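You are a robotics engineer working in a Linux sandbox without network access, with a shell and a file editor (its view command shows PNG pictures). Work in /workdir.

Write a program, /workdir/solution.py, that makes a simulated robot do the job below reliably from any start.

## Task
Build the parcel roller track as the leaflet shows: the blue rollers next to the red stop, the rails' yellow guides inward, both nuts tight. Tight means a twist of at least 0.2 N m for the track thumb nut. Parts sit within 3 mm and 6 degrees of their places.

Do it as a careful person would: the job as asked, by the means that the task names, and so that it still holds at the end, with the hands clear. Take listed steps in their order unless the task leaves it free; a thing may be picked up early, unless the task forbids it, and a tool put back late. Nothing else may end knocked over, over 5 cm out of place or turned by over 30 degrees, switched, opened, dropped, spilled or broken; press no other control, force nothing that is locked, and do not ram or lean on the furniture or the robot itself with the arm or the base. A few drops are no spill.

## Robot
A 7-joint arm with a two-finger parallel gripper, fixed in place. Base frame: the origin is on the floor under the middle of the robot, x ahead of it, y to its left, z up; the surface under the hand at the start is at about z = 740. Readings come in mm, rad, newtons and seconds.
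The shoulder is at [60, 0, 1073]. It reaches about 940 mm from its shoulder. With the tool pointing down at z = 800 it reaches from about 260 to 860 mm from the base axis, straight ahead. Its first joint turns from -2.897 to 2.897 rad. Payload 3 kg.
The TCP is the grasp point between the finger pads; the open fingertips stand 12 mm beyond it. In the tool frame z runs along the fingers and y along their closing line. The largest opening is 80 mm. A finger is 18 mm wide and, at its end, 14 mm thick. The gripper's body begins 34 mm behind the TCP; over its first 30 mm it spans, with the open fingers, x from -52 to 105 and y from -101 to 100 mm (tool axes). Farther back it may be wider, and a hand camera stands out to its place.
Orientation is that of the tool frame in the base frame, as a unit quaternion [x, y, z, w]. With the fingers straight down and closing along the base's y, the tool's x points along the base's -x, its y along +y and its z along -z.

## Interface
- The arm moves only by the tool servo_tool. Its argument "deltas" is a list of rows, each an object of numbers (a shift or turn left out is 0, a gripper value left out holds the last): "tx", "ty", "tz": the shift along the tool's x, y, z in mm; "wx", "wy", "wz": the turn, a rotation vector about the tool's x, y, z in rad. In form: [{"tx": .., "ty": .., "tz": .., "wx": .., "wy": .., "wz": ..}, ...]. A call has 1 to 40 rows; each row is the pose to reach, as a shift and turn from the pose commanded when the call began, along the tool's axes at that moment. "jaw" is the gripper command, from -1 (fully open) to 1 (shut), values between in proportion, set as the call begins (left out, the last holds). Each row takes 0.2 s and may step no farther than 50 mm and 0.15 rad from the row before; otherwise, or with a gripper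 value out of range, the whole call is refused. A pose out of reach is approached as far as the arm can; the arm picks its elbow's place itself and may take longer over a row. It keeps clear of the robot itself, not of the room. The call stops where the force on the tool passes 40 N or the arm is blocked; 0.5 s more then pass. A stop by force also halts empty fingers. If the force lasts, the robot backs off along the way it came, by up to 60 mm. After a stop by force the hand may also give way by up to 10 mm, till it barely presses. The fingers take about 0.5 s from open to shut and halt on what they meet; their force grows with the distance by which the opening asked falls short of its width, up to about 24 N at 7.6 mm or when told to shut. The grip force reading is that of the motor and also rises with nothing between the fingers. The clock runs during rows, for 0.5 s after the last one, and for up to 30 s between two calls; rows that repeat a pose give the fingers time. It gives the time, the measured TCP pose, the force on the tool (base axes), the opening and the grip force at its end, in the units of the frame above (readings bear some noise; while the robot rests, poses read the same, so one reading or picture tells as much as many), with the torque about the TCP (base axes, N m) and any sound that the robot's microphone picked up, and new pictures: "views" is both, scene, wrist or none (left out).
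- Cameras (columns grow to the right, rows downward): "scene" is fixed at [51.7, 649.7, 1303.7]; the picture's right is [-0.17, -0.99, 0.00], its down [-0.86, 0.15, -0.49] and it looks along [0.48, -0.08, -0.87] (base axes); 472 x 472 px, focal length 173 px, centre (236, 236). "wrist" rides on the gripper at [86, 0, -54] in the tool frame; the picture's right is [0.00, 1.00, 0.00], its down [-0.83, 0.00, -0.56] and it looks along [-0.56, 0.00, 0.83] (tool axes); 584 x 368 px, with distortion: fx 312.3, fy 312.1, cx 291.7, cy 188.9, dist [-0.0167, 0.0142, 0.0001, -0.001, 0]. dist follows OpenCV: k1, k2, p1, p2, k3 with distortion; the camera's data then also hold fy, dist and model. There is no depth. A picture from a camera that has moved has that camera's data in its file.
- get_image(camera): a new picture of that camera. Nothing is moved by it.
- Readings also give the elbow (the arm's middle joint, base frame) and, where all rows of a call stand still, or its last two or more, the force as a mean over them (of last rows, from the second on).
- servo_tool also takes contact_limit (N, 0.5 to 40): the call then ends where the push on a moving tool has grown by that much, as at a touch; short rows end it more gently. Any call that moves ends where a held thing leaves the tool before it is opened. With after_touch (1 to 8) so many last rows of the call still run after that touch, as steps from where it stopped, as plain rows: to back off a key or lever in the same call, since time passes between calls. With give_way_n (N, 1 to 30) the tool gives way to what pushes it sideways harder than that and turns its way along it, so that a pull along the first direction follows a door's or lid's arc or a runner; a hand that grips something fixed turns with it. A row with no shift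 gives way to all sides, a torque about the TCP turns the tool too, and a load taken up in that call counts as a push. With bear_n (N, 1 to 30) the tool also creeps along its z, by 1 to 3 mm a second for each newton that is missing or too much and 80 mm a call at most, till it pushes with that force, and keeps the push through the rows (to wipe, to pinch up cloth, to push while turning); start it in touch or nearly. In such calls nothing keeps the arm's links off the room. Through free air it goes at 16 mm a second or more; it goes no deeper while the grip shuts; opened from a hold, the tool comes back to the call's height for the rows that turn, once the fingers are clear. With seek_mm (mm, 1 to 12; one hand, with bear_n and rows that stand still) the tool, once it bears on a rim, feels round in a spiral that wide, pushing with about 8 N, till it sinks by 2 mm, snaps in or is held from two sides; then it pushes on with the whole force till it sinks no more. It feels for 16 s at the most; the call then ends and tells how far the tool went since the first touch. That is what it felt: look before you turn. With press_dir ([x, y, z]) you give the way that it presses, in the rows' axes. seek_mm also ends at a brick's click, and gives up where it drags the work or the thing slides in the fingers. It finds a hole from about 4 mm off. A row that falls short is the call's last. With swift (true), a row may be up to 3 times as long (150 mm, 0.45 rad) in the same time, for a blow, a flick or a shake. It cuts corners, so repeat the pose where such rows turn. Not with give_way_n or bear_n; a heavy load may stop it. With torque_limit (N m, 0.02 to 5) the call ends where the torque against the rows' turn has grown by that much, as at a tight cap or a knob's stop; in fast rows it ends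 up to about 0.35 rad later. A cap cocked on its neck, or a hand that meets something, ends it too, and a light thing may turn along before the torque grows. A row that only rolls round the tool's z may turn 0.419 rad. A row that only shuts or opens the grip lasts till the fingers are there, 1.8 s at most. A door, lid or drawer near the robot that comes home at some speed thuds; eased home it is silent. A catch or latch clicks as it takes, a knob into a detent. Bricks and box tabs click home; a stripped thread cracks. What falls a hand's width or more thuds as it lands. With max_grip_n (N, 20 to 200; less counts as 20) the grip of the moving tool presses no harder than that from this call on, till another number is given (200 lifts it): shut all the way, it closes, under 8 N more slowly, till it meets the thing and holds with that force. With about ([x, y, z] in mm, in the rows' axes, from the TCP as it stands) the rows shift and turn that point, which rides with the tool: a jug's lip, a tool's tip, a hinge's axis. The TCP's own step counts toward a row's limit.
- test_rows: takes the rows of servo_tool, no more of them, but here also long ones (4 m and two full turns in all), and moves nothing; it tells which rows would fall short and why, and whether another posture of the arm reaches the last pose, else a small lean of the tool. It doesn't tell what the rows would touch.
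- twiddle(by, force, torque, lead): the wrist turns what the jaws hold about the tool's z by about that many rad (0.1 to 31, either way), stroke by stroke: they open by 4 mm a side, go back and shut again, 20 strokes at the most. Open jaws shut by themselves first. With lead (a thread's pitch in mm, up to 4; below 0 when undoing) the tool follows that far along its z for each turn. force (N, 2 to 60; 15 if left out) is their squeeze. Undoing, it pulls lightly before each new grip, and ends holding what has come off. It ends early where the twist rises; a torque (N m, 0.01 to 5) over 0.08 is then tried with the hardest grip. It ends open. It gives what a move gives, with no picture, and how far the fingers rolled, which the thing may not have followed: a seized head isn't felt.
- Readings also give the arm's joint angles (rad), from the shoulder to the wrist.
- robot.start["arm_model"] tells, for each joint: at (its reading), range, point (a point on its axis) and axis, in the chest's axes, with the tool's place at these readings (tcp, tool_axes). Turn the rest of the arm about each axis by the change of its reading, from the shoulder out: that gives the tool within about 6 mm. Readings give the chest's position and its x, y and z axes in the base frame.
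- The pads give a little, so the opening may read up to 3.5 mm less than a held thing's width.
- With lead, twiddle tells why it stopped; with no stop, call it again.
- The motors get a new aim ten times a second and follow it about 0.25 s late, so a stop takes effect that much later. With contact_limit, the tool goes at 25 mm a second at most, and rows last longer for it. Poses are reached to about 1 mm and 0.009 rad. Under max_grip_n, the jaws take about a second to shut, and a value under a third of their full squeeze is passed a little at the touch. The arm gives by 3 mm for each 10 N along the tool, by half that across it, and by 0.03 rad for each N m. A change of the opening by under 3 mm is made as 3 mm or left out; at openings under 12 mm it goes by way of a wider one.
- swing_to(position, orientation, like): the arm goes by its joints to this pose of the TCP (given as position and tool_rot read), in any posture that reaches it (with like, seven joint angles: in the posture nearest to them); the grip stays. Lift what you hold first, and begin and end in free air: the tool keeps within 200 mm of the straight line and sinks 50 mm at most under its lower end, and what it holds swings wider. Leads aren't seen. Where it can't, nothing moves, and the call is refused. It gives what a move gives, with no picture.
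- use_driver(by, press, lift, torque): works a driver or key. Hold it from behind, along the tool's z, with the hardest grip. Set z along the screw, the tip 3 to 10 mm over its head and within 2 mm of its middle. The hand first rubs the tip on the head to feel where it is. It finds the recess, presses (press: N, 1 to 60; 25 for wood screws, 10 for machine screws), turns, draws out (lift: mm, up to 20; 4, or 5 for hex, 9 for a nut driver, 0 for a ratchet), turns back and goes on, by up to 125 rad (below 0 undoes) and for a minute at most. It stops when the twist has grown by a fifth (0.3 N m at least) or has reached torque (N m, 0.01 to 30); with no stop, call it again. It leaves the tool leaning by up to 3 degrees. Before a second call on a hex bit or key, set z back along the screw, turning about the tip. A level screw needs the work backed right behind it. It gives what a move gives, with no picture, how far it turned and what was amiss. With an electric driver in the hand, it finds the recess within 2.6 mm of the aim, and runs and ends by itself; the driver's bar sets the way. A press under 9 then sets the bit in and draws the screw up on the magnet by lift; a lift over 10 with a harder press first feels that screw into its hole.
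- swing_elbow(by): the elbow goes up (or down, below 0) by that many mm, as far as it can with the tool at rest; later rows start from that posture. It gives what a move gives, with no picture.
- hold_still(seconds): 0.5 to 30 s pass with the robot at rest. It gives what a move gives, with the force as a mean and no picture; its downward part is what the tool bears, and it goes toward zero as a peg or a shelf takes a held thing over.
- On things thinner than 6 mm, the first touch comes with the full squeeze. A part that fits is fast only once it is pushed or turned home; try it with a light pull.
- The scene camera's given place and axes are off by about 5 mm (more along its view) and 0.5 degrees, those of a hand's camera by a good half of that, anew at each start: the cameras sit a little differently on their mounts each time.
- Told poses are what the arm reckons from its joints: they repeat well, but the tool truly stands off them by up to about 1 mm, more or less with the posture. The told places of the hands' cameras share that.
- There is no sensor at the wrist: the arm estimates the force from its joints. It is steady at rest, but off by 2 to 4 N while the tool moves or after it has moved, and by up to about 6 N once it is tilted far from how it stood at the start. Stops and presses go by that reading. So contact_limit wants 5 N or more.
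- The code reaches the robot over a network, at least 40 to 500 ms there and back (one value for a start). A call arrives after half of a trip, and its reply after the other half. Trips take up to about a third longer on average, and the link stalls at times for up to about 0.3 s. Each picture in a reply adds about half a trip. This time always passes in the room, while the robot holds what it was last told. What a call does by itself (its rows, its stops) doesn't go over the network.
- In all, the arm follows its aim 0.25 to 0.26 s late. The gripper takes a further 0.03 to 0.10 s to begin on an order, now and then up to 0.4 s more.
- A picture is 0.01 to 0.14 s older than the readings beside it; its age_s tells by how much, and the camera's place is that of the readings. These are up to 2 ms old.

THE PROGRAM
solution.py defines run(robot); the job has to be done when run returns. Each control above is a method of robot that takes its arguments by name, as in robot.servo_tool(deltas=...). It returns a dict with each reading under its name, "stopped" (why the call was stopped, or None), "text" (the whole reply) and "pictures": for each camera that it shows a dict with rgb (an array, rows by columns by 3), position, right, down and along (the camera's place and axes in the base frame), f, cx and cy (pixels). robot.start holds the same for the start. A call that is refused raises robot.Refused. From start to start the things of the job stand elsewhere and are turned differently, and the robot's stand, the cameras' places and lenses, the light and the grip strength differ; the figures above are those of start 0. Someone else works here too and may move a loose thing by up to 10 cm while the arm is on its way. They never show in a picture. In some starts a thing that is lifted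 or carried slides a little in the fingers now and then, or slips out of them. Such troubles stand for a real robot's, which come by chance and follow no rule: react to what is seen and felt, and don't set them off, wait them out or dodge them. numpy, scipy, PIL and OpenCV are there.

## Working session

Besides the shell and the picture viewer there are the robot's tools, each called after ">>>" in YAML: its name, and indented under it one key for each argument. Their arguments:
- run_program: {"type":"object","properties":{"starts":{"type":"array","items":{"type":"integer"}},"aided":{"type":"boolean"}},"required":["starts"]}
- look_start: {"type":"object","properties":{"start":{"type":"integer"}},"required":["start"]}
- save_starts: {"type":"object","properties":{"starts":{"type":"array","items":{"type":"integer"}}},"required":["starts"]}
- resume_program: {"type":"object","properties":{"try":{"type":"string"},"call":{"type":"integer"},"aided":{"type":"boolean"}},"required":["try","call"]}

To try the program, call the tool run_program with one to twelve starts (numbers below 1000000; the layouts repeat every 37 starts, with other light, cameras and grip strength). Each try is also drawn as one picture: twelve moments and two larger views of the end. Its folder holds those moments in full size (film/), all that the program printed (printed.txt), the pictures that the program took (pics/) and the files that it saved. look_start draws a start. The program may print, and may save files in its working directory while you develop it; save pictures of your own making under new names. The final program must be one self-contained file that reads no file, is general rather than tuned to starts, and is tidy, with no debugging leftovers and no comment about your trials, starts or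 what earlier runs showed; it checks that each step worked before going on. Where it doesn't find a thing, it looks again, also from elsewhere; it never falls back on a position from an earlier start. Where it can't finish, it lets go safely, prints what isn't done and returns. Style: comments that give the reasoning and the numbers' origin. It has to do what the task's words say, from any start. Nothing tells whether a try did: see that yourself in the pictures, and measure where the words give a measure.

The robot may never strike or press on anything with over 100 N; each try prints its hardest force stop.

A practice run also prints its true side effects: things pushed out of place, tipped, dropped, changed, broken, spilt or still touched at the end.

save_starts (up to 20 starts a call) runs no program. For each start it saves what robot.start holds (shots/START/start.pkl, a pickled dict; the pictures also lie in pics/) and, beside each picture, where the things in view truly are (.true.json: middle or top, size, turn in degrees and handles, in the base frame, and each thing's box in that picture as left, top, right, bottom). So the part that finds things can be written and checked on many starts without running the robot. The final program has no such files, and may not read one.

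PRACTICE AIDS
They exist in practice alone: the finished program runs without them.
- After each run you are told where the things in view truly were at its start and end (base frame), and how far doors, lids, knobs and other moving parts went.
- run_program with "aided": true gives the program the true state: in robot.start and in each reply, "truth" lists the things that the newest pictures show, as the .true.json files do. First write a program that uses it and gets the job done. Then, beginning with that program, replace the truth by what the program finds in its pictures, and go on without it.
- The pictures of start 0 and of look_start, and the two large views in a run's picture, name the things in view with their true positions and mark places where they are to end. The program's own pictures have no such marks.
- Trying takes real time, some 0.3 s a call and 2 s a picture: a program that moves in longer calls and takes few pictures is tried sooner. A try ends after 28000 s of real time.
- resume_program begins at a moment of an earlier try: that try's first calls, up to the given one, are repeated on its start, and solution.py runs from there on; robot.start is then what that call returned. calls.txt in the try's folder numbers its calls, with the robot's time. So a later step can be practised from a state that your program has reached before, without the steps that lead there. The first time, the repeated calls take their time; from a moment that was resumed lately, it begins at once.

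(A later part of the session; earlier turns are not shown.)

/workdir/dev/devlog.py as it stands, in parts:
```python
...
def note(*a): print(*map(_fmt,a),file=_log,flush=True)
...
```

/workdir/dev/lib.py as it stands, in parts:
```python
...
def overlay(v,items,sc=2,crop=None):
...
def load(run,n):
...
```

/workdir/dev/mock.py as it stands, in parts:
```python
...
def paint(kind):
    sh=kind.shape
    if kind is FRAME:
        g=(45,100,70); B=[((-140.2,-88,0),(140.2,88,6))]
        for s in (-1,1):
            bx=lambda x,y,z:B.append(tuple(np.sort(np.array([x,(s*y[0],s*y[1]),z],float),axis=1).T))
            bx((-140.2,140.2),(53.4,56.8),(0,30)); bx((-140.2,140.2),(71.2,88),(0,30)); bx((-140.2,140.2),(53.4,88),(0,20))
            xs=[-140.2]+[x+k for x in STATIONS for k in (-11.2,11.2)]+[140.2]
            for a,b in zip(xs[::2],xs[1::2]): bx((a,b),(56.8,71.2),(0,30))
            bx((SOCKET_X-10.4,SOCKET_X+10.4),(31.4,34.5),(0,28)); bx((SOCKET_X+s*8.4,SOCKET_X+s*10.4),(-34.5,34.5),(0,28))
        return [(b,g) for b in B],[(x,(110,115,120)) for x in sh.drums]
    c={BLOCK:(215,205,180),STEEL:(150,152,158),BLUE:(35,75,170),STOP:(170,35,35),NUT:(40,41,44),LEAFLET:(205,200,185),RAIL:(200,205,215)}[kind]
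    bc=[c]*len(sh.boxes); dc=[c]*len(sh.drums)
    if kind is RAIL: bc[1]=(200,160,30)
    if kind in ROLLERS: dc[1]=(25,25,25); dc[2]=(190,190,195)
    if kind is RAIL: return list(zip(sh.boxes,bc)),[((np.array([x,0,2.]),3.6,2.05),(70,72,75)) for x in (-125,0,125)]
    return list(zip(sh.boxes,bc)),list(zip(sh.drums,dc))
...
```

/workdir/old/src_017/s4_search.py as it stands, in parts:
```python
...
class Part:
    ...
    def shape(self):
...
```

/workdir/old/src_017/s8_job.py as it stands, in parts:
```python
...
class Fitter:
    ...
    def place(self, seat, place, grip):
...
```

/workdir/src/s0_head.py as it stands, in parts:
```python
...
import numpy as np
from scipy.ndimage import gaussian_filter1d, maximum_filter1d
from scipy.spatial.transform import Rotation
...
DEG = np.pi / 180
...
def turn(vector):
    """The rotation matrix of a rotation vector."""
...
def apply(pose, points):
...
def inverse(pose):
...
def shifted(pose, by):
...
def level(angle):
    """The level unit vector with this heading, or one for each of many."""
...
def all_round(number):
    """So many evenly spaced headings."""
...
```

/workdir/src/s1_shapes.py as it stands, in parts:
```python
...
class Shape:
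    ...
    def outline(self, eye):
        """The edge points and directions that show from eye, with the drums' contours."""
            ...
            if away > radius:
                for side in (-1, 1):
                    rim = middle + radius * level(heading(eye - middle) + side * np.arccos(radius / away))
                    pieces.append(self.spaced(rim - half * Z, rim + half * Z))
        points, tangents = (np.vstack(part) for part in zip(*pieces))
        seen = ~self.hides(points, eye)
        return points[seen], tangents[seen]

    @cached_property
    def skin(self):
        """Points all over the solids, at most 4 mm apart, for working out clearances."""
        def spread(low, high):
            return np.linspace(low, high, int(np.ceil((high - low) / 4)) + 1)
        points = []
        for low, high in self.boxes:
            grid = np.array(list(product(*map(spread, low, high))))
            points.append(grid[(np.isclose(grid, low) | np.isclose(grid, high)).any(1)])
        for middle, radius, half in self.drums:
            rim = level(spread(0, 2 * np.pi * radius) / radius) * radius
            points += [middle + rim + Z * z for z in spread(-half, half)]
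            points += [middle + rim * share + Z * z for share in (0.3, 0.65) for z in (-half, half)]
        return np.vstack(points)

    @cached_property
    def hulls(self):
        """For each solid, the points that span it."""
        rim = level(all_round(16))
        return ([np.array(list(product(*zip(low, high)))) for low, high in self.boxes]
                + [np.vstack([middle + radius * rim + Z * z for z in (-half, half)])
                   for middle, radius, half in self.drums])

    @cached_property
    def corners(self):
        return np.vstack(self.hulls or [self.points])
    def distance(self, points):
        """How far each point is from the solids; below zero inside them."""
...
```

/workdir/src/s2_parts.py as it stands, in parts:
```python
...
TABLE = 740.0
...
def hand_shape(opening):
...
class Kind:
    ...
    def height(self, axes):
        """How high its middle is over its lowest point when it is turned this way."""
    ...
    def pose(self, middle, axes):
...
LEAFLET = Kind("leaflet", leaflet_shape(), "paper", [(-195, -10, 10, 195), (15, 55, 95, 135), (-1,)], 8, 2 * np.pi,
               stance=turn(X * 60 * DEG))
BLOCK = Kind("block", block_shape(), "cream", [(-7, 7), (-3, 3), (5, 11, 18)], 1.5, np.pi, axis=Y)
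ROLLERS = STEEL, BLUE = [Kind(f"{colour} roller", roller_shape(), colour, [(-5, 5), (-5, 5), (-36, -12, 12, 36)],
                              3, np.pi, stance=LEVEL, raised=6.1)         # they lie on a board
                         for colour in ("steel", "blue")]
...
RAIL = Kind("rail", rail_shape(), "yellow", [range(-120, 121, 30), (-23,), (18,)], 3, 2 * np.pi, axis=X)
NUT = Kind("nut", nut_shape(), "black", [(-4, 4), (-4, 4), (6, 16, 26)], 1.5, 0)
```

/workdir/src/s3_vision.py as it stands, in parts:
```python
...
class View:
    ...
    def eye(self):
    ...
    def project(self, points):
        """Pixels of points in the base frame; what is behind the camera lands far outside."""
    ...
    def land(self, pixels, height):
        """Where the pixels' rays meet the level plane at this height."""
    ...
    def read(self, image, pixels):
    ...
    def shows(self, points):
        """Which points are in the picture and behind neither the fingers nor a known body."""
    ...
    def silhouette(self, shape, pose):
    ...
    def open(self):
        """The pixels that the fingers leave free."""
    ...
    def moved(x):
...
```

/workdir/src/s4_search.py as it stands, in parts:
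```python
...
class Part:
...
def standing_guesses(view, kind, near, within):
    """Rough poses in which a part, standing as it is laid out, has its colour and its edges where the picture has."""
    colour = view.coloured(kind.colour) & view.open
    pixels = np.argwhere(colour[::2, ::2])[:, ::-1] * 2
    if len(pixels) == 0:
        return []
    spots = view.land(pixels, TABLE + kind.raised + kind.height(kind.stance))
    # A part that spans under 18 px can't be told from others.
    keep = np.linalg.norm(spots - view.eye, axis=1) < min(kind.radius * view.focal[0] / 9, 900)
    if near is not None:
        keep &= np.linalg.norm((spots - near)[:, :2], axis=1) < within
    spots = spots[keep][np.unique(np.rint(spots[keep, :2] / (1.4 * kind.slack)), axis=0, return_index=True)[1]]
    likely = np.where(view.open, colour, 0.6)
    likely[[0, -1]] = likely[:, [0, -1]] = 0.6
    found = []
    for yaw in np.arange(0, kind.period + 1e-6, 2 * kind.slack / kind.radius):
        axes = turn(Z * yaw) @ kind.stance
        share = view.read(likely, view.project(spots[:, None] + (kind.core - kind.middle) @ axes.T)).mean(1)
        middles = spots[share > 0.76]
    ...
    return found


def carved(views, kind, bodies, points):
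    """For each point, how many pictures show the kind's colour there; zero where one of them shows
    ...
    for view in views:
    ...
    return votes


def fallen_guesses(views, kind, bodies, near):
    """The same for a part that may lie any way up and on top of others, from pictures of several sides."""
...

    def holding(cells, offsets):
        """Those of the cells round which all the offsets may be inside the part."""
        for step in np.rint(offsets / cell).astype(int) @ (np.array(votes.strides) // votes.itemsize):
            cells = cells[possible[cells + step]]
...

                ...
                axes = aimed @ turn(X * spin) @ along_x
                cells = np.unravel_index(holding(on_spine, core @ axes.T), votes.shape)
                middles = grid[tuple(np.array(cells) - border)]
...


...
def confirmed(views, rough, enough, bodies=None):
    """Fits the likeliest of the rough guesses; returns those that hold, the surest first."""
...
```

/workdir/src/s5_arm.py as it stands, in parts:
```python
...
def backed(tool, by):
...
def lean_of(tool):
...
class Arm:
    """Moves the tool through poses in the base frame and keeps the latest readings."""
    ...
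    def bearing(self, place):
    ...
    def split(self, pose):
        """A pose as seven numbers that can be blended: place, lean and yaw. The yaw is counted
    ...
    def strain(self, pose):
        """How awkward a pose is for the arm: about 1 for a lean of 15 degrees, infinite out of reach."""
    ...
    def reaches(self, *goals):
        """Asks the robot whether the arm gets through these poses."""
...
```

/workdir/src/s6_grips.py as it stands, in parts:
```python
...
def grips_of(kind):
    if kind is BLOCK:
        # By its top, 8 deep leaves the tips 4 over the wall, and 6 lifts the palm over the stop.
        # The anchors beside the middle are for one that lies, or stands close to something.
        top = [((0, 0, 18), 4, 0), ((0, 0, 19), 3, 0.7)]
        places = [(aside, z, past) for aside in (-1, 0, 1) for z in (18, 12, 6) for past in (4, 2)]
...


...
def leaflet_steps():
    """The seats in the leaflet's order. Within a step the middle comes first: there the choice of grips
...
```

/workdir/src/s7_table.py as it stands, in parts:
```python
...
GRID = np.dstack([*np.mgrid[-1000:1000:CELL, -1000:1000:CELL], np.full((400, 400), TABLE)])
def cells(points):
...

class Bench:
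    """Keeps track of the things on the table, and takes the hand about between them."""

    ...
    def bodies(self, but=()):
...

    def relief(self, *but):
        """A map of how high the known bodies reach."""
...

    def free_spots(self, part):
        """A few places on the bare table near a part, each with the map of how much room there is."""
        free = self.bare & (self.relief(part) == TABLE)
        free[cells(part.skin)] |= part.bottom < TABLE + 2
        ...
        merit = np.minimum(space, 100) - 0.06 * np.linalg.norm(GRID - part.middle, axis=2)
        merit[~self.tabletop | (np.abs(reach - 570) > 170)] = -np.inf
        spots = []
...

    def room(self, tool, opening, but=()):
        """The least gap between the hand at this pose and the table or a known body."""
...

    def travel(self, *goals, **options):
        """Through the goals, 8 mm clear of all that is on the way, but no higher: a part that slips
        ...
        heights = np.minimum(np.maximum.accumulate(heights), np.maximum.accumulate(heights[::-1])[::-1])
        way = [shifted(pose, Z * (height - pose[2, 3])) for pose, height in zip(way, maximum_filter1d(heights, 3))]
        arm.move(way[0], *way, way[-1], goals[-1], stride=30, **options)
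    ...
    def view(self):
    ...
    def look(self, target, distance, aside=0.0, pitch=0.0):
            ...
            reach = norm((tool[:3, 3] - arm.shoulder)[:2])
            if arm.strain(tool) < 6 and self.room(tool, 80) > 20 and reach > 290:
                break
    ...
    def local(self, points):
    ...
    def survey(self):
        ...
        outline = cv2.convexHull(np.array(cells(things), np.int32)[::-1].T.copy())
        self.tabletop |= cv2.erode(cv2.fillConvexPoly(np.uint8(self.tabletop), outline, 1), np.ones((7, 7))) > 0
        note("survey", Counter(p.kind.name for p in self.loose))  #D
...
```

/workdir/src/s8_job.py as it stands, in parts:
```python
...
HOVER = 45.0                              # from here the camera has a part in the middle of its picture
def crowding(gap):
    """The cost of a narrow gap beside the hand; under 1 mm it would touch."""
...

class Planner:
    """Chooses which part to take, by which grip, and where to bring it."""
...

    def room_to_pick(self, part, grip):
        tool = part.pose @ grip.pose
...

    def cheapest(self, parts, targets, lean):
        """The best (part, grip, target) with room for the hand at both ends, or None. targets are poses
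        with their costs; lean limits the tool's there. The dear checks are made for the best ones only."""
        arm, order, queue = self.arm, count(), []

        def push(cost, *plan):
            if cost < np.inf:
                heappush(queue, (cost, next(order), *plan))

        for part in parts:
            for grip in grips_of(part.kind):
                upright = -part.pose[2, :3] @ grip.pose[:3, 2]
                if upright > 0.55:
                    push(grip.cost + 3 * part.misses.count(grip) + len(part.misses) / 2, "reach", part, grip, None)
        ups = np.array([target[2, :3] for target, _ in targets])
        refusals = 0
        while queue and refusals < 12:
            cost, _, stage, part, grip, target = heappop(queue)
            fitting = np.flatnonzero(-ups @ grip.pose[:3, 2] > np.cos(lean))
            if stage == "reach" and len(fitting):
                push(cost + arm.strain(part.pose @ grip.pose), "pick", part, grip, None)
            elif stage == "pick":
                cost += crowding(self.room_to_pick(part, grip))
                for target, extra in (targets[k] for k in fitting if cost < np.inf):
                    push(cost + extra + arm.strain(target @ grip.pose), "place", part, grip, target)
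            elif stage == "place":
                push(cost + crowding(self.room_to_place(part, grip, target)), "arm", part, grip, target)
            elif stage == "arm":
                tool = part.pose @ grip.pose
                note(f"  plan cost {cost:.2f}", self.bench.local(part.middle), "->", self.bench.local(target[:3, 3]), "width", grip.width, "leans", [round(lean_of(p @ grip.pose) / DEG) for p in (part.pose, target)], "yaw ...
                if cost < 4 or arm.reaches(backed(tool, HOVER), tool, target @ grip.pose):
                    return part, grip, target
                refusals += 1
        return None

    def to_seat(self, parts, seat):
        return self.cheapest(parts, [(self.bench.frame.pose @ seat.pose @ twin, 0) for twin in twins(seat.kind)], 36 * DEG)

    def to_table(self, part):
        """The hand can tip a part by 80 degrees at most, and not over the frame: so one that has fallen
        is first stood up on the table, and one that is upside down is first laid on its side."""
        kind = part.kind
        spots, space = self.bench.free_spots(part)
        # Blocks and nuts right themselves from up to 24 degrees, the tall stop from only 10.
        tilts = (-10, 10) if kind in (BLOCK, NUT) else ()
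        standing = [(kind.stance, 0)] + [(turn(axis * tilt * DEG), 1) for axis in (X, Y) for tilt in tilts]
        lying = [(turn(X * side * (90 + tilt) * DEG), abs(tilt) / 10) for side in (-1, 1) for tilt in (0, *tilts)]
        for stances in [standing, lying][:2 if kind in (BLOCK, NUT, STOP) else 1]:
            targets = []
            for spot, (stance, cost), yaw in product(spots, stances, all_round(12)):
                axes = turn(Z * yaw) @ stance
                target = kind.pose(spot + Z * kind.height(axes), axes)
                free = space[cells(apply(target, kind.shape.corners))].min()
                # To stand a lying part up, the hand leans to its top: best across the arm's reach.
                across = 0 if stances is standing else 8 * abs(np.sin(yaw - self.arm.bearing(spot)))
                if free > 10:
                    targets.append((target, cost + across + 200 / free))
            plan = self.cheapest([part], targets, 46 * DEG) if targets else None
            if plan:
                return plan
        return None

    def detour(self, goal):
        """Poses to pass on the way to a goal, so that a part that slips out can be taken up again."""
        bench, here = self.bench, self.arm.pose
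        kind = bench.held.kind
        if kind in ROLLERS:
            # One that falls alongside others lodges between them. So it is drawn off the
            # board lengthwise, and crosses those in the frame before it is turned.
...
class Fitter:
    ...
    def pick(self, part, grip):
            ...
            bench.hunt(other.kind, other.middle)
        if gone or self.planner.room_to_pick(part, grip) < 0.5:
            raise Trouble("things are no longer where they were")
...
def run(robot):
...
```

```bash
cd /workdir; python - <<'E'
def sub(f,a,b,n=1):
    s=open(f).read(); assert a in s,(f,a); open(f,'w').write(s.replace(a,b,n))
def between(f,a,b,new):
    s=open(f).read(); i=s.index(a); j=s.index(b,i); open(f,'w').write(s[:i]+new+s[j:])
s=open('src/s1_shapes.py').read().rstrip('\n')
s+='''

    @cached_property
    def field(self):
        """The lowest corner of a grid of 8 mm round the shape, and the distances on that grid."""
        low, high = self.corners.min(0) - 12, self.corners.max(0) + 20
        grid = np.moveaxis(np.mgrid[tuple(slice(a, b, 8) for a, b in zip(low, high))], 0, -1)
        return low, self.distance(grid.reshape(-1, 3)).reshape(grid.shape[:3])

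    def gap(self, points):
        """The least of the distances, up to 12; the grid sorts out the many points that are farther."""
        low, field = self.field
        index = np.rint((points - low) / 8).astype(int)
        inside = ((index >= 0) & (index < field.shape)).all(1)
        return self.distance(points[inside][field[tuple(index[inside].T)] < 19]).min(initial=12)


'''
open('src/s1_shapes.py','w').write(s)
between('src/s7_table.py','    def relief(','    def free_spots','''    def obstacles(self, *but):
        """Points all over the known bodies."""
        points = np.vstack([np.empty((0, 3))] + [body.skin for body in self.bodies(but=(*but, self.held))])
        return points[points[:, 2] > TABLE + 1]

    def relief(self, *but):
        """A map of how high they reach."""
        heights, points = np.full(GRID.shape[:2], TABLE), self.obstacles(*but)
        np.maximum.at(heights, cells(points), points[:, 2])
        return heights

''')
between('src/s7_table.py','    def room(','    def travel','')
sub('src/s7_table.py','class Bench:','''def room(tool, opening, obstacles):
    """The least gap between the hand at this pose and the table or an obstacle."""
    hand = hand_shape(round(opening))
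    gap = apply(tool, hand.corners)[:, 2].min() - TABLE
    return gap if gap < 0 else min(gap, hand.gap(apply(inverse(tool), obstacles)))


class Bench:''')
sub('src/s7_table.py','self.room(tool, 80) > 20','room(shifted(tool, -Z * 10), 80, self.obstacles()) > 10')
sub('src/s7_table.py','free = self.bare & (self.relief(part) == TABLE)','free = self.bare & self.tabletop & (self.relief(part) == TABLE)')
sub('src/s7_table.py','merit[~self.tabletop | (np.abs(reach - 570) > 170)] = -np.inf','merit[np.abs(reach - 570) > 170] = -np.inf')
sub('src/s7_table.py','cv2.erode(cv2.fillConvexPoly(np.uint8(self.tabletop), outline, 1), np.ones((7, 7))) > 0','cv2.dilate(cv2.fillConvexPoly(np.zeros(GRID.shape[:2]), outline, 1), np.ones((9, 9))) > 0')
sub('src/s7_table.py','''"""A few places on the bare table near a part, each with the map of how much room there is."""''','''"""A few places on the bare table near a part, and the map of how much room there is round each place."""''')
between('src/s8_job.py','    def room_to_pick','    def to_seat','''    def cheapest(self, parts, targets, lean):
        """The best (part, grip, target) with room for the hand at both ends, or None. targets are poses
        with their costs; lean limits the tool's there. The dear checks are made for the best ones only."""
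        arm, order, queue = self.arm, count(), []
        obstacles = cache(self.bench.obstacles)
        heights = np.array([target[2] for target, _ in targets])

        def push(cost, *plan):
            if cost < np.inf:
                heappush(queue, (cost, next(order), *plan))

        @cache
        def suiting(grip):
            """The targets at which this grip leaves the hand upright enough and off the table."""
            lowest = (apply(grip.pose, hand_shape(grip.opening).corners) @ heights[:, :3].T).min(0) + heights[:, 3]
            upright = -heights[:, :3] @ grip.pose[:3, 2] > np.cos(lean)
            return [targets[k] for k in np.flatnonzero(upright & (lowest > TABLE + 1))]

        for part in parts:
            for grip in grips_of(part.kind):
                if part.pose[2, :3] @ grip.pose[:3, 2] < -0.55:
                    push(grip.cost + 3 * part.misses.count(grip) + len(part.misses) / 2, "reach", part, grip, None)
        refusals = 0
        while queue and refusals < 12:
            cost, _, stage, part, grip, target = heappop(queue)
            if stage == "reach" and suiting(grip):
                push(cost + arm.strain(part.pose @ grip.pose), "pick", part, grip, None)
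            elif stage == "pick":
                cost += crowding(room_to_pick(part, grip, obstacles(part)))
                for target, extra in suiting(grip) if cost < np.inf else ():
                    push(cost + extra + arm.strain(target @ grip.pose), "place", part, grip, target)
            elif stage == "place":
                push(cost + crowding(room_to_place(grip, target, obstacles(part))), "arm", part, grip, target)
            elif stage == "arm":
                tool = part.pose @ grip.pose
                note(f"  plan cost {cost:.2f}", self.bench.local(part.middle), "->", self.bench.local(target[:3, 3]), "width", grip.width, "leans", [round(lean_of(p @ grip.pose) / DEG) for p in (part.pose, target)], "yaws", [round((arm.split(p @ grip.pose)[6] - arm.bearing(p[:3, 3])) / DEG) for p in (part.pose, target)], "room", room_to_pick(part, grip, obstacles(part)), room_to_place(grip, target, obstacles(part)), round(time.process_time()))  #D
                if cost < 4 or arm.reaches(backed(tool, HOVER), tool, target @ grip.pose):
                    return part, grip, target
                refusals += 1
        return None

''')
sub('src/s8_job.py','class Planner:','''def room_along(tools, grip, obstacles):
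    gap = np.inf
    for tool in tools:
        if gap > 0:
            gap = min(gap, room(tool, grip.opening, obstacles))
    return gap


def room_to_pick(part, grip, obstacles):
    tool = part.pose @ grip.pose
    gap = room_along([tool, backed(tool, 15), backed(tool, HOVER), shifted(tool, Z * 15)], grip, obstacles)
    if part.kind in ROLLERS and abs(part.bottom - TABLE - part.kind.raised) < 2:      # over their board
        gap = min(gap, apply(tool, hand_shape(grip.opening).corners)[:, 2].min() - part.bottom)
    return gap


def room_to_place(grip, target, obstacles):
    tool = target @ grip.pose
    return room_along([tool, shifted(tool, Z * 15), backed(tool, 30)], grip, obstacles)


class Planner:''')
between('src/s8_job.py','    def to_table','    def detour','''    def to_table(self, part):
        """The hand can tip a part by 80 degrees at most, and not in a tight place. So a fallen one is
        stood up on the table; failing that, laid on its side if it is upside down; or just moved."""
        kind, axes = part.kind, part.pose[:3, :3]
        # Blocks and nuts right themselves from up to 24 degrees, the tall stop from only 10.
        tilts = (-10, 10) if kind in (BLOCK, NUT) else ()
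        standing = [(kind.stance, 0)] + [(turn(axis * tilt * DEG), 1) for axis in (X, Y) for tilt in tilts]
        lying = [(turn(X * side * (90 + tilt) * DEG), abs(tilt) / 10) for side in (-1, 1) for tilt in (0, *tilts)]
        for stances in (standing, lying if axes[2, 2] < -0.7 else [], [(axes, 0)]):
            targets = self.on_table(part, stances)
            plan = self.cheapest([part], targets, 46 * DEG) if targets else None
            if plan:
                return plan
        return None

    def on_table(self, part, stances):
        """Poses for a part on free spots of the table, with their costs."""
        kind, targets = part.kind, []
        spots, space = self.bench.free_spots(part)
        for spot, (stance, cost), yaw in product(spots, stances, all_round(12)):
            axes = turn(Z * yaw) @ stance
            target = kind.pose(spot + Z * kind.height(axes), axes)
            free = space[cells(apply(target, kind.shape.corners))].min()
            if axes[2, 2] < 0.7:          # to stand it up later the hand leans to its top: best across the arm's reach
                cost += 8 * abs(axes[:, 2 if axes[2, 2] > -0.7 else 1] @ level(self.arm.bearing(spot)))
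            if free > 10:
                targets.append((target, cost + 200 / free))
        return targets

''')
sub('src/s8_job.py','self.planner.room_to_pick(part, grip) < 0.5','room_to_pick(part, grip, bench.obstacles(part)) < 0.5')
sub('src/s4_search.py','''    found = []
    for part in sorted(tried, key=lambda part: -part.score):
''','''    # Of two poses that both fit, the one that accounts for more edges is right: the other hides some.
    found = []
    for part in sorted(tried, key=lambda part: -part.score * sum(
            len(view.outline(part.shape, part.pose)[0]) for view in views) ** (0.5 if bodies else 0)):
''')
E
python dev/mk.py dev/devlog.py; cat > dev/brief.sh <<'E'
#!/bin/bash
# the unusual lines of a log
grep -v "^  frame\|press\|  down\|shut None\|in hand\|hover\|off seat\|inspect\|^  plan cost [0-3]\." $1 | sed 's/\[p[0-9]*\]\(\[p[0-9]*\]\)*\(\[p[0-9]*\]\)/\2/' | awk '/^survey|\]survey/{f=1} f' | grep -v "^[a-z].* [0-9.]* [0-9]*$" | cut -c1-${2:-190}
E
chmod +x dev/brief.sh; (timeout 550 python dev/mock.py 0 0.3 2>&1 | tail -30); dev/brief.sh tmp/mock/log.txt | head -70
```

```text
During handling of the above exception, another exception occurred:

Traceback (most recent call last):
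  File "/workdir/dev/mock.py", line 124, in <module>
    robot=Robot(); t=time.time(); run(robot)
                                  ~~~^^^^^^^
  File "solution.py", line 1746, in run
    fitter.fill(seat)
    ~~~~~~~~~~~^^^^^^
  File "solution.py", line 1701, in fill
    bench.hunt(part.kind, place)
    ~~~~~~~~~~^^^^^^^^^^^^^^^^^^
  File "solution.py", line 1378, in hunt
    for part in search_fallen(views, each, self.bodies(), spot):
                ~~~~~~~~~~~~~^^^^^^^^^^^^^^^^^^^^^^^^^^^^^^^^^^
  File "solution.py", line 868, in search_fallen
    return confirmed(views, fallen_guesses(views, kind, bodies, near), 0.6, bodies)
  File "solution.py", line 844, in confirmed
    tried.append(refined(views, rough[k], kind.slack + len(views) // 2))
                 ~~~~~~~^^^^^^^^^^^^^^^^^^^^^^^^^^^^^^^^^^^^^^^^^^^^^^^
  File "solution.py", line 820, in refined
    scores = [score for score in (likeness(view, better, new) for view in views) if score is not None]
                                 ^^^^^^^^^^^^^^^^^^^^^^^^^^^^^^^^^^^^^^^^^^^^^^^
  File "solution.py", line 820, in <genexpr>
    scores = [score for score in (likeness(view, better, new) for view in views) if score is not None]
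                                  ~~~~~~~~^^^^^^^^^^^^^^^^^^^
  File "solution.py", line 794, in likeness
    shown /= len(part.shape.outline(apply(inverse(part.pose), view.eye))[0])
ZeroDivisionError: division by zero
survey Counter({'block': 10, 'steel roller': 3, 'nut': 2, 'rail': 2, 'blue roller': 2, 'stop': 1})
   stop: the held thing left the tool ()
  DROP block [-50.00 64.00 49.33]
[p18]  hunt block 0 [-50.00 64.00 19.85] 20
  new block [-50.01 63.85 32.65] up [0.00 0.00 -1.00] 0.72 (0.67 3) ((0.81 1.00 0.00 0.65) (0.79 1.00 0.00 0.65) (0.82 1.00 0.00 0.65))
  plan cost 27.91 [-50.01 63.85 32.65] -> [-147.91 -238.67 9.58] width 20 leans (50 30) yaws (147 -89) room 1.03 4.76 138
   test_rows {'text': '', 'stopped': None}
[p23]  hunt block 0 [-142.17 -229.10 19.85] 142
  new block [-141.45 -227.90 6.20] up [-0.00 1.00 -0.01] 0.71 (0.72 10) ((0.68 1.00 0.00 1.00) (0.72 1.00 0.00 1.00) (0.75 1.00 0.00 1.00))
   stop: the held thing left the tool ()
  DROP block [50.00 64.00 33.23]
[p31]  hunt block 0 [50.00 64.00 19.83] 155
  new block [49.97 64.22 32.63] up [0.00 0.03 -1.00] 0.71 (0.76 4) ((0.82 1.00 0.00 0.63) (0.82 1.00 0.00 0.62) (0.76 1.00 0.00 0.67))
  plan cost 8.46 [49.97 64.22 32.63] -> [-129.46 -149.68 22.00] width 20 leans (2 2) yaws (-27 -80) room 3.84 12.00 261
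   test_rows {'text': '', 'stopped': None}
[p36]  hunt block 0 [-129.30 -149.38 19.83] 267
  new block [-129.30 -149.41 11.44] up [0.00 -0.00 1.00] 0.75 (0.87 3) ((0.67 1.00 0.00 1.00) (0.84 1.00 0.00 1.00) (0.73 1.00 0.00 1.00))
   stop: the held thing left the tool ()
  DROP block [62.00 -98.17 63.33]
[p49]  hunt block 0 [62.00 -98.17 19.81] 289
  new block [69.43 -97.84 40.09] up [1.00 0.00 -0.00] 0.84 (0.88 3) ((0.82 1.00 0.00 1.00) (0.86 1.00 0.00 1.00) (0.84 1.00 0.00 1.00))
   stop: the held thing left the tool ()
  DROP block [-50.00 -64.00 38.58]
[p57]  hunt block 0 [-50.00 -64.00 19.84] 306
  new block [-50.04 -63.14 32.59] up [0.00 0.07 -1.00] 0.74 (0.73 2) ((0.87 1.00 0.00 0.63) (0.81 1.00 0.00 0.62) (0.83 1.00 0.00 0.66))
  plan cost 6.67 [-50.04 -63.14 32.59] -> [331.13 -121.77 22.22] width 20 leans (4 4) yaws (-40 85) room 3.59 12.00 311
   test_rows {'text': '', 'stopped': None}
[p62]  hunt block 0 [330.31 -121.78 19.84] 315
  new block [330.33 -121.75 11.43] up [-0.00 0.00 1.00] 0.76 (0.83 8) ((0.63 1.00 0.00 1.00) (0.89 1.00 0.00 1.00) (0.76 1.00 0.00 1.00))
  plan cost 20.09 [69.35 -97.89 40.10] -> [286.56 -115.07 1.29] width 12 leans (40 40) yaws (-43 109) room 5.08 10.35 322
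   test_rows {'text': '', 'stopped': None}
[p70]  hunt block 0 [288.28 -114.11 19.82] 327
  new block [288.43 -114.02 11.41] up [0.00 0.00 1.00] 0.81 (0.91 5) ((0.84 1.00 0.00 1.00) (0.71 1.00 0.00 1.00) (0.87 1.00 0.00 1.00))
  plan cost 23.17 [-141.25 -227.78 6.18] -> [288.34 -116.04 0.60] width 20 leans (51 30) yaws (94 -11) room 2.04 11.33 337
   test_rows {'text': '', 'stopped': None}
[p81]  hunt block 0 [288.37 -114.07 19.82] 340
  new block [288.37 -113.74 11.42] up [-0.00 0.00 1.00] 0.82 (0.88 5) ((0.89 1.00 0.00 1.00) (0.73 1.00 0.00 1.00) (0.84 1.00 0.00 1.00))
   stop: the held thing left the tool ()
  DROP steel roller [-23.04 -20.15 78.96]
[p88]  hunt steel roller 0 [-23.04 -20.15 19.83] 354
  new steel roller [-36.02 -16.43 54.70] up [0.00 1.00 -0.00] 0.96 (0.71 12) ((0.96 0.96 0.00 1.00) (0.99 0.85 0.00 1.00) (0.92 0.97 0.00 1.00))
  plan cost 10.50 [-263.22 25.39 18.89] -> [-100.00 0.00 37.00] width 26 leans (21 21) yaws (45 -39) room 3.53 6.33 368
   test_rows {'text': '', 'stopped': None}
   stop: the held thing left the tool ()
  DROP steel roller [-100.00 0.00 47.00]
[p101]  hunt steel roller 0 [-100.00 0.00 19.79] 373
  new steel roller [-99.96 0.04 36.83] up [0.00 1.00 -0.00] 0.96 (0.97 2) ((0.96 0.96 0.00 0.94) (0.98 0.97 0.00 0.94) (0.94 0.97 0.00 0.97))
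  plan cost 4.35 [-262.43 -30.49 18.92] -> [100.00 0.00 37.00] width 26 leans (11 10) yaws (41 -25) room 4.86 3.53 384
   test_rows {'text': '', 'stopped': None}
   stop: the held thing left the tool ()
  DROP rail [57.07 -198.24 79.00]
[p121]  hunt rail 0 [57.07 -198.24 19.83] 398
```

```bash
cd /workdir; sed -i 's/    shown \/= len(part.shape.outline(apply(inverse(part.pose), view.eye))\[0\])/    shown \/= max(1, len(part.shape.outline(apply(inverse(part.pose), view.eye))[0]))/' src/s4_search.py
cat >> dev/lib.py <<'E'
import time
def note(*a): pass
def f2(x): return np.array2string(np.array(x,float),precision=2,suppress_small=True,max_line_width=200).replace('\n','')
def hunt(run,ns,kind,near=None,top=6,show=True):
    vs=[load(run,n) for n in ns]; bodies=vs[-1].bodies; fr=bodies[0]
    for v in vs: v.screens=[(b.shape,b.pose) for b in bodies]
    if near is None: near=vs[1].land(vs[1].centre[None],TABLE+20)[0]
    t=time.time(); g=fallen_guesses(vs,kind,bodies,near); t1=time.time(); confirmed.tried=[]; f=confirmed(vs,g,0.6,bodies); print(len(g),'guesses',round(t1-t,1),round(time.time()-t1,1))
    for p in f+[None]+sorted(confirmed.tried,key=lambda p:-p.score)[:top]:
        print('--' if p is None else ' '.join([f2(apply(inverse(fr.pose),p.middle)),'up',f2(p.pose[2,:3]),f2([p.score,*p.rough]),f2(getattr(p,'info',[])),str([len(v.outline(p.shape,p.pose)[0]) for v in vs])]))
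    if show:
        p=(f+sorted(confirmed.tried,key=lambda p:-p.score)+[None])[0]
        sc=4 if kind.radius<30 else 2 if kind.radius<80 else 1.2
        grid([overlay(v,[(p.shape,p.pose)] if p else [],sc,(p.middle if p else near,200)) for v in vs],len(vs))
    return vs,f
E
cat > tmp/a.py <<'E'
exec(open('/workdir/dev/lib.py').read())
vs,f=hunt('../tmp/mock',(16,17,18),BLOCK,top=10)
import cProfile,pstats
class R: start=pickle.load(open('/workdir/shots/1/start.pkl','rb'))
arm=Arm(R); arm.reaches=lambda *a:True; seats=leaflet_steps(); b=Bench(arm,seats); b.frame,b.leaflet=vs[0].bodies[:2]; b.loose=vs[0].bodies[2:]+f; b.bare[:]=True; b.tabletop[:]=True
pl=Planner(arm,b)
cProfile.run('pl.to_table(f[0])','/tmp/prof'); pstats.Stats('/tmp/prof').sort_stats('cumtime').print_stats(12)
E
python tmp/a.py 2>&1 | grep -v "^$" | cut -c1-200
```

```text
7776 guesses 125.5 2.8
[-50.01  63.85  32.65] up [ 0.  0. -1.] [0.72 0.67 3.  ] [[0.81 1.   0.   0.65] [0.79 1.   0.   0.65] [0.82 1.   0.   0.65]] [60, 60, 60]
--
[-50.01  63.85  32.65] up [ 0.  0. -1.] [0.72 0.67 3.  ] [[0.81 1.   0.   0.65] [0.79 1.   0.   0.65] [0.82 1.   0.   0.65]] [60, 60, 60]
[-50.01  63.85  32.65] up [-0. -0. -1.] [0.72 0.67 4.  ] [[0.81 1.   0.   0.65] [0.79 1.   0.   0.65] [0.82 1.   0.   0.65]] [60, 60, 60]
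[-50.01  63.85  32.65] up [-0. -0. -1.] [ 0.72  0.56 20.  ] [[0.81 1.   0.   0.65] [0.79 1.   0.   0.65] [0.82 1.   0.   0.65]] [60, 60, 60]
[-50.01  63.85  32.65] up [ 0.  0. -1.] [ 0.72  0.56 21.  ] [[0.81 1.   0.   0.65] [0.79 1.   0.   0.65] [0.82 1.   0.   0.65]] [60, 60, 60]
[-49.42  63.86  32.08] up [-1. -0.  0.] [ 0.64  0.52 29.  ] [[0.67 1.   0.   0.57] [0.75 1.   0.   0.68] [0.74 1.   0.   0.69]] [62, 55, 56]
[-49.42  63.86  32.09] up [1. 0. 0.] [ 0.64  0.6  11.  ] [[0.67 1.   0.   0.57] [0.75 1.   0.   0.68] [0.74 1.   0.   0.69]] [62, 55, 56]
[-49.43  63.83  32.06] up [ 1. -0.  0.] [ 0.64  0.55 24.  ] [[0.67 1.   0.   0.57] [0.75 1.   0.   0.68] [0.74 1.   0.   0.69]] [62, 55, 56]
[-50.62  63.85  32.09] up [ 1. -0.  0.] [ 0.62  0.52 28.  ] [[0.77 1.   0.   0.68] [0.67 1.   0.   0.6 ] [0.67 1.   0.   0.6 ]] [60, 62, 62]
[-50.62  63.85  32.09] up [ 1. -0. -0.] [0.61 0.66 5.  ] [[0.75 1.   0.   0.68] [0.67 1.   0.   0.6 ] [0.67 1.   0.   0.6 ]] [60, 62, 62]
[-49.72  63.44  35.98] up [ 0.16 -0.13  0.98] [0.4  0.74 2.  ] [[0.47 1.   0.   0.82] [0.46 1.   0.   0.81] [0.28 1.   0.   0.82]] [103, 104, 104]
Fri Dec 25 09:58:13 2026    /tmp/prof
         1056952 function calls (1056950 primitive calls) in 1.165 seconds
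   Ordered by: cumulative time
   List reduced from 167 to 12 due to restriction <12>
   ncalls  tottime  percall  cumtime  percall filename:lineno(function)
        1    0.000    0.000    1.165    1.165 {built-in method builtins.exec}
        1    0.000    0.000    1.165    1.165 <string>:1(<module>)
        1    0.000    0.000    1.165    1.165 solution:1464(to_table)
        2    0.012    0.006    1.066    0.533 solution:1420(cheapest)
        1    0.000    0.000    0.878    0.878 solution:1072(grips_of)
        3    0.029    0.010    0.878    0.293 solution:1060(pinches)
     3072    0.261    0.000    0.648    0.000 solution:220(distance)
    93180    0.270    0.000    0.270    0.000 {method 'reduce' of 'numpy.ufunc' objects}
    39937    0.013    0.000    0.131    0.000 {method 'max' of 'numpy.ndarray' objects}
```

```bash
cd /workdir; cat > dev/ed.py <<'E'
def sub(f,a,b,n=1):
    f='/workdir/'+f; s=open(f).read(); assert a in s,(f,a); open(f,'w').write(s.replace(a,b,n))
def between(f,a,b,new):
    f='/workdir/'+f; s=open(f).read(); i=s.index(a); j=s.index(b,i) if b else len(s); open(f,'w').write(s[:i]+new+s[j:])
E
python - <<'E'
exec(open('dev/ed.py').read())
between('src/s4_search.py','def carved(','    def holding(','''def unexplained(view, kind, bodies):
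    """The pixels of a kind's colour that no known body accounts for. A leaflet's paper is much like cream."""
    colour = np.uint8(view.coloured(kind.colour) & view.open)
    for body in bodies:
        if body.kind in (kind, LEAFLET):
            colour[cv2.dilate(view.silhouette(body.shape, body.pose), np.ones((7, 7))) > 0] = 0
    if kind is STEEL:                     # its colour is also that of any edge on the table
        return colour > 0
    _, patches, sizes, _ = cv2.connectedComponentsWithStats(colour)
    largest = (2.5 * kind.radius * view.focal[0] / (view.eye[2] - TABLE - 50)) ** 2
    return (patches > 0) & (sizes[:, cv2.CC_STAT_AREA] < largest)[patches]


def carved(views, kind, bodies, grid, reach):
    """Where on a grid a part's middle may be: two pictures show its colour there. And where the rest of
    it may be, up to so many cells from there: no picture shows another colour."""
    pixels = [view.project(grid) for view in views]
    coloured = np.array([view.read(view.coloured(kind.colour), at) & view.inside(at) for view, at in zip(views, pixels)])
    fresh = np.array([view.read(unexplained(view, kind, bodies), at) for view, at in zip(views, pixels)])
    middles = (coloured.sum(0) > 1) & (coloured & fresh).any(0)
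    close = maximum_filter(middles, 2 * reach + 1)
    possible, witnesses = close.copy(), np.zeros(close.shape, int)
    for view, at, has_colour in zip(views, pixels, coloured):
        shown = view.shows(grid[close])
        generous = cv2.dilate(np.uint8(view.coloured(kind.colour)), np.ones((7, 7)))
        possible[close] &= ~shown | (view.read(generous, at[close]) > 0)
        witnesses[close] += shown & has_colour[close]
    return middles & possible & (witnesses > 1), possible


def fallen_guesses(views, kind, bodies, near):
    """Rough poses of a part that may lie any way up and on top of others, from pictures of several sides."""
    slack, span = max(kind.slack, 2), kind.radius + 100
    cell = 1.4 * slack
    border = int(kind.radius / cell) + 2
    grid = np.moveaxis(np.mgrid[-span:span:cell, -span:span:cell, cell / 2:100:cell], 0, -1) + (*near[:2], TABLE)
    starts, possible = (np.pad(each, border) for each in carved(views, kind, bodies, grid, border))
    size, strides = possible.shape, possible.strides
    starts, possible = np.flatnonzero(starts), possible.ravel()
    fallen_guesses.n = len(starts)  #D

''')
sub('src/s4_search.py','@ (np.array(votes.strides) // votes.itemsize):','@ strides:')
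sub('src/s4_search.py','core @ axes.T), votes.shape)','core @ axes.T), size)')
sub('src/s0_head.py','gaussian_filter1d, maximum_filter1d','gaussian_filter1d, maximum_filter')
sub('src/s7_table.py','maximum_filter1d(heights, 3)','maximum_filter(heights, 3)')
sub('dev/lib.py',"print(len(g),'guesses'","print(fallen_guesses.n,'starts',len(g),'guesses'")
sub('dev/mock.py',"    c={BLOCK","""    if kind is BLOCK:
        B=[((-8.5,-4.5,0),(8.5,4.5,1.9)),((-10,-6,1.9),(10,6,14))]+[(tuple(np.sort(np.array([(s*(3.35+1.9*k/6),s*10),(-6,6),(1.9,19+k/2)]),axis=1).T)) for s in (-1,1) for k in range(7)]
        return [(b,(215,205,180)) for b in B],[]
    c={BLOCK""")
E
cat > tmp/a.py <<'E'
exec(open('/workdir/dev/lib.py').read())
vs,f=hunt('../tmp/mock',(16,17,18),BLOCK,top=4)
vs,f=hunt('../tmp/mock',(47,48,49),BLOCK,top=2)
vs,f=hunt('../tmp/mock',(119,120,121),RAIL,top=4)
E
python tmp/a.py 2>&1 | grep -v "^$" | cut -c1-200
```

```text
solution:689: RuntimeWarning: Mean of empty slice.
numpy/_core/_methods.py:136: RuntimeWarning: invalid value encountered in divide
  ret = um.true_divide(
243 starts 5113 guesses 4.1 2.8
[-50.01  63.84  31.44] up [-0. -0.  1.] [0.76 0.88 1.  ] [[0.83 1.   0.   0.74] [0.78 1.   0.   0.74] [0.8  1.   0.   0.74]] [93, 94, 94]
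--
[-50.01  63.84  31.44] up [-0. -0.  1.] [0.76 0.88 1.  ] [[0.83 1.   0.   0.74] [0.78 1.   0.   0.74] [0.8  1.   0.   0.74]] [93, 94, 94]
[-50.02  63.84  31.44] up [-0. -0.  1.] [ 0.76  0.75 11.  ] [[0.83 1.   0.   0.74] [0.78 1.   0.   0.74] [0.8  1.   0.   0.74]] [93, 94, 94]
[-50.02  63.84  31.44] up [-0. -0.  1.] [ 0.76  0.74 20.  ] [[0.83 1.   0.   0.74] [0.78 1.   0.   0.74] [0.8  1.   0.   0.74]] [93, 94, 94]
[-50.01  63.85  31.44] up [-0.  0.  1.] [ 0.76  0.73 23.  ] [[0.83 1.   0.   0.74] [0.78 1.   0.   0.74] [0.8  1.   0.   0.74]] [93, 94, 94]
681 starts 7289 guesses 4.5 2.6
[ 69.43 -97.84  40.09] up [ 1.  0. -0.] [0.84 0.88 3.  ] [[0.82 1.   0.   1.  ] [0.86 1.   0.   1.  ] [0.84 1.   0.   1.  ]] [104, 108, 87]
--
[ 69.43 -97.84  40.09] up [ 1.  0. -0.] [0.84 0.88 3.  ] [[0.82 1.   0.   1.  ] [0.86 1.   0.   1.  ] [0.84 1.   0.   1.  ]] [104, 108, 87]
[ 69.43 -97.84  40.09] up [-1. -0. -0.] [0.84 0.88 4.  ] [[0.82 1.   0.   1.  ] [0.86 1.   0.   1.  ] [0.84 1.   0.   1.  ]] [104, 108, 87]
857 starts 3230 guesses 4.9 3.1
[  47.43 -193.51   59.99] up [-0. -0.  1.] [0.97 0.93 7.  ] [[0.99 1.   0.   1.  ] [1.   1.   0.   0.95] [0.93 1.   0.   1.  ]] [319, 236, 253]
[  51.12 -184.36   39.75] up [-0.    0.97 -0.26] [ 0.66  0.66 26.  ] [[0.03 0.11 0.03 1.  ] [1.   1.   0.02 0.87] [0.96 1.   0.03 0.98]] [252, 58, 131]
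--
[  52.77 -181.58   45.41] up [ 0.   -0.05 -1.  ] [ 0.98  0.96 20.  ] [[0.95 1.   0.02 0.97] [1.   1.   0.03 0.99] [0.98 1.   0.01 0.97]] [65, 66, 65]
[  47.43 -193.51   59.99] up [-0. -0.  1.] [0.97 0.93 7.  ] [[0.99 1.   0.   1.  ] [1.   1.   0.   0.95] [0.93 1.   0.   1.  ]] [319, 236, 253]
[  75.14 -134.82   54.3 ] up [-0.   -0.46 -0.89] [0.8  0.82 3.  ] [[0.63 0.88 0.02 0.96] [1.   1.   0.02 0.78]] [72, 0, 52]
[  56.71 -174.19   54.32] up [-0.   -0.46 -0.89] [ 0.76  0.93 14.  ] [[0.78 1.   0.02 1.  ] [1.   1.   0.02 0.94]] [68, 0, 63]
```

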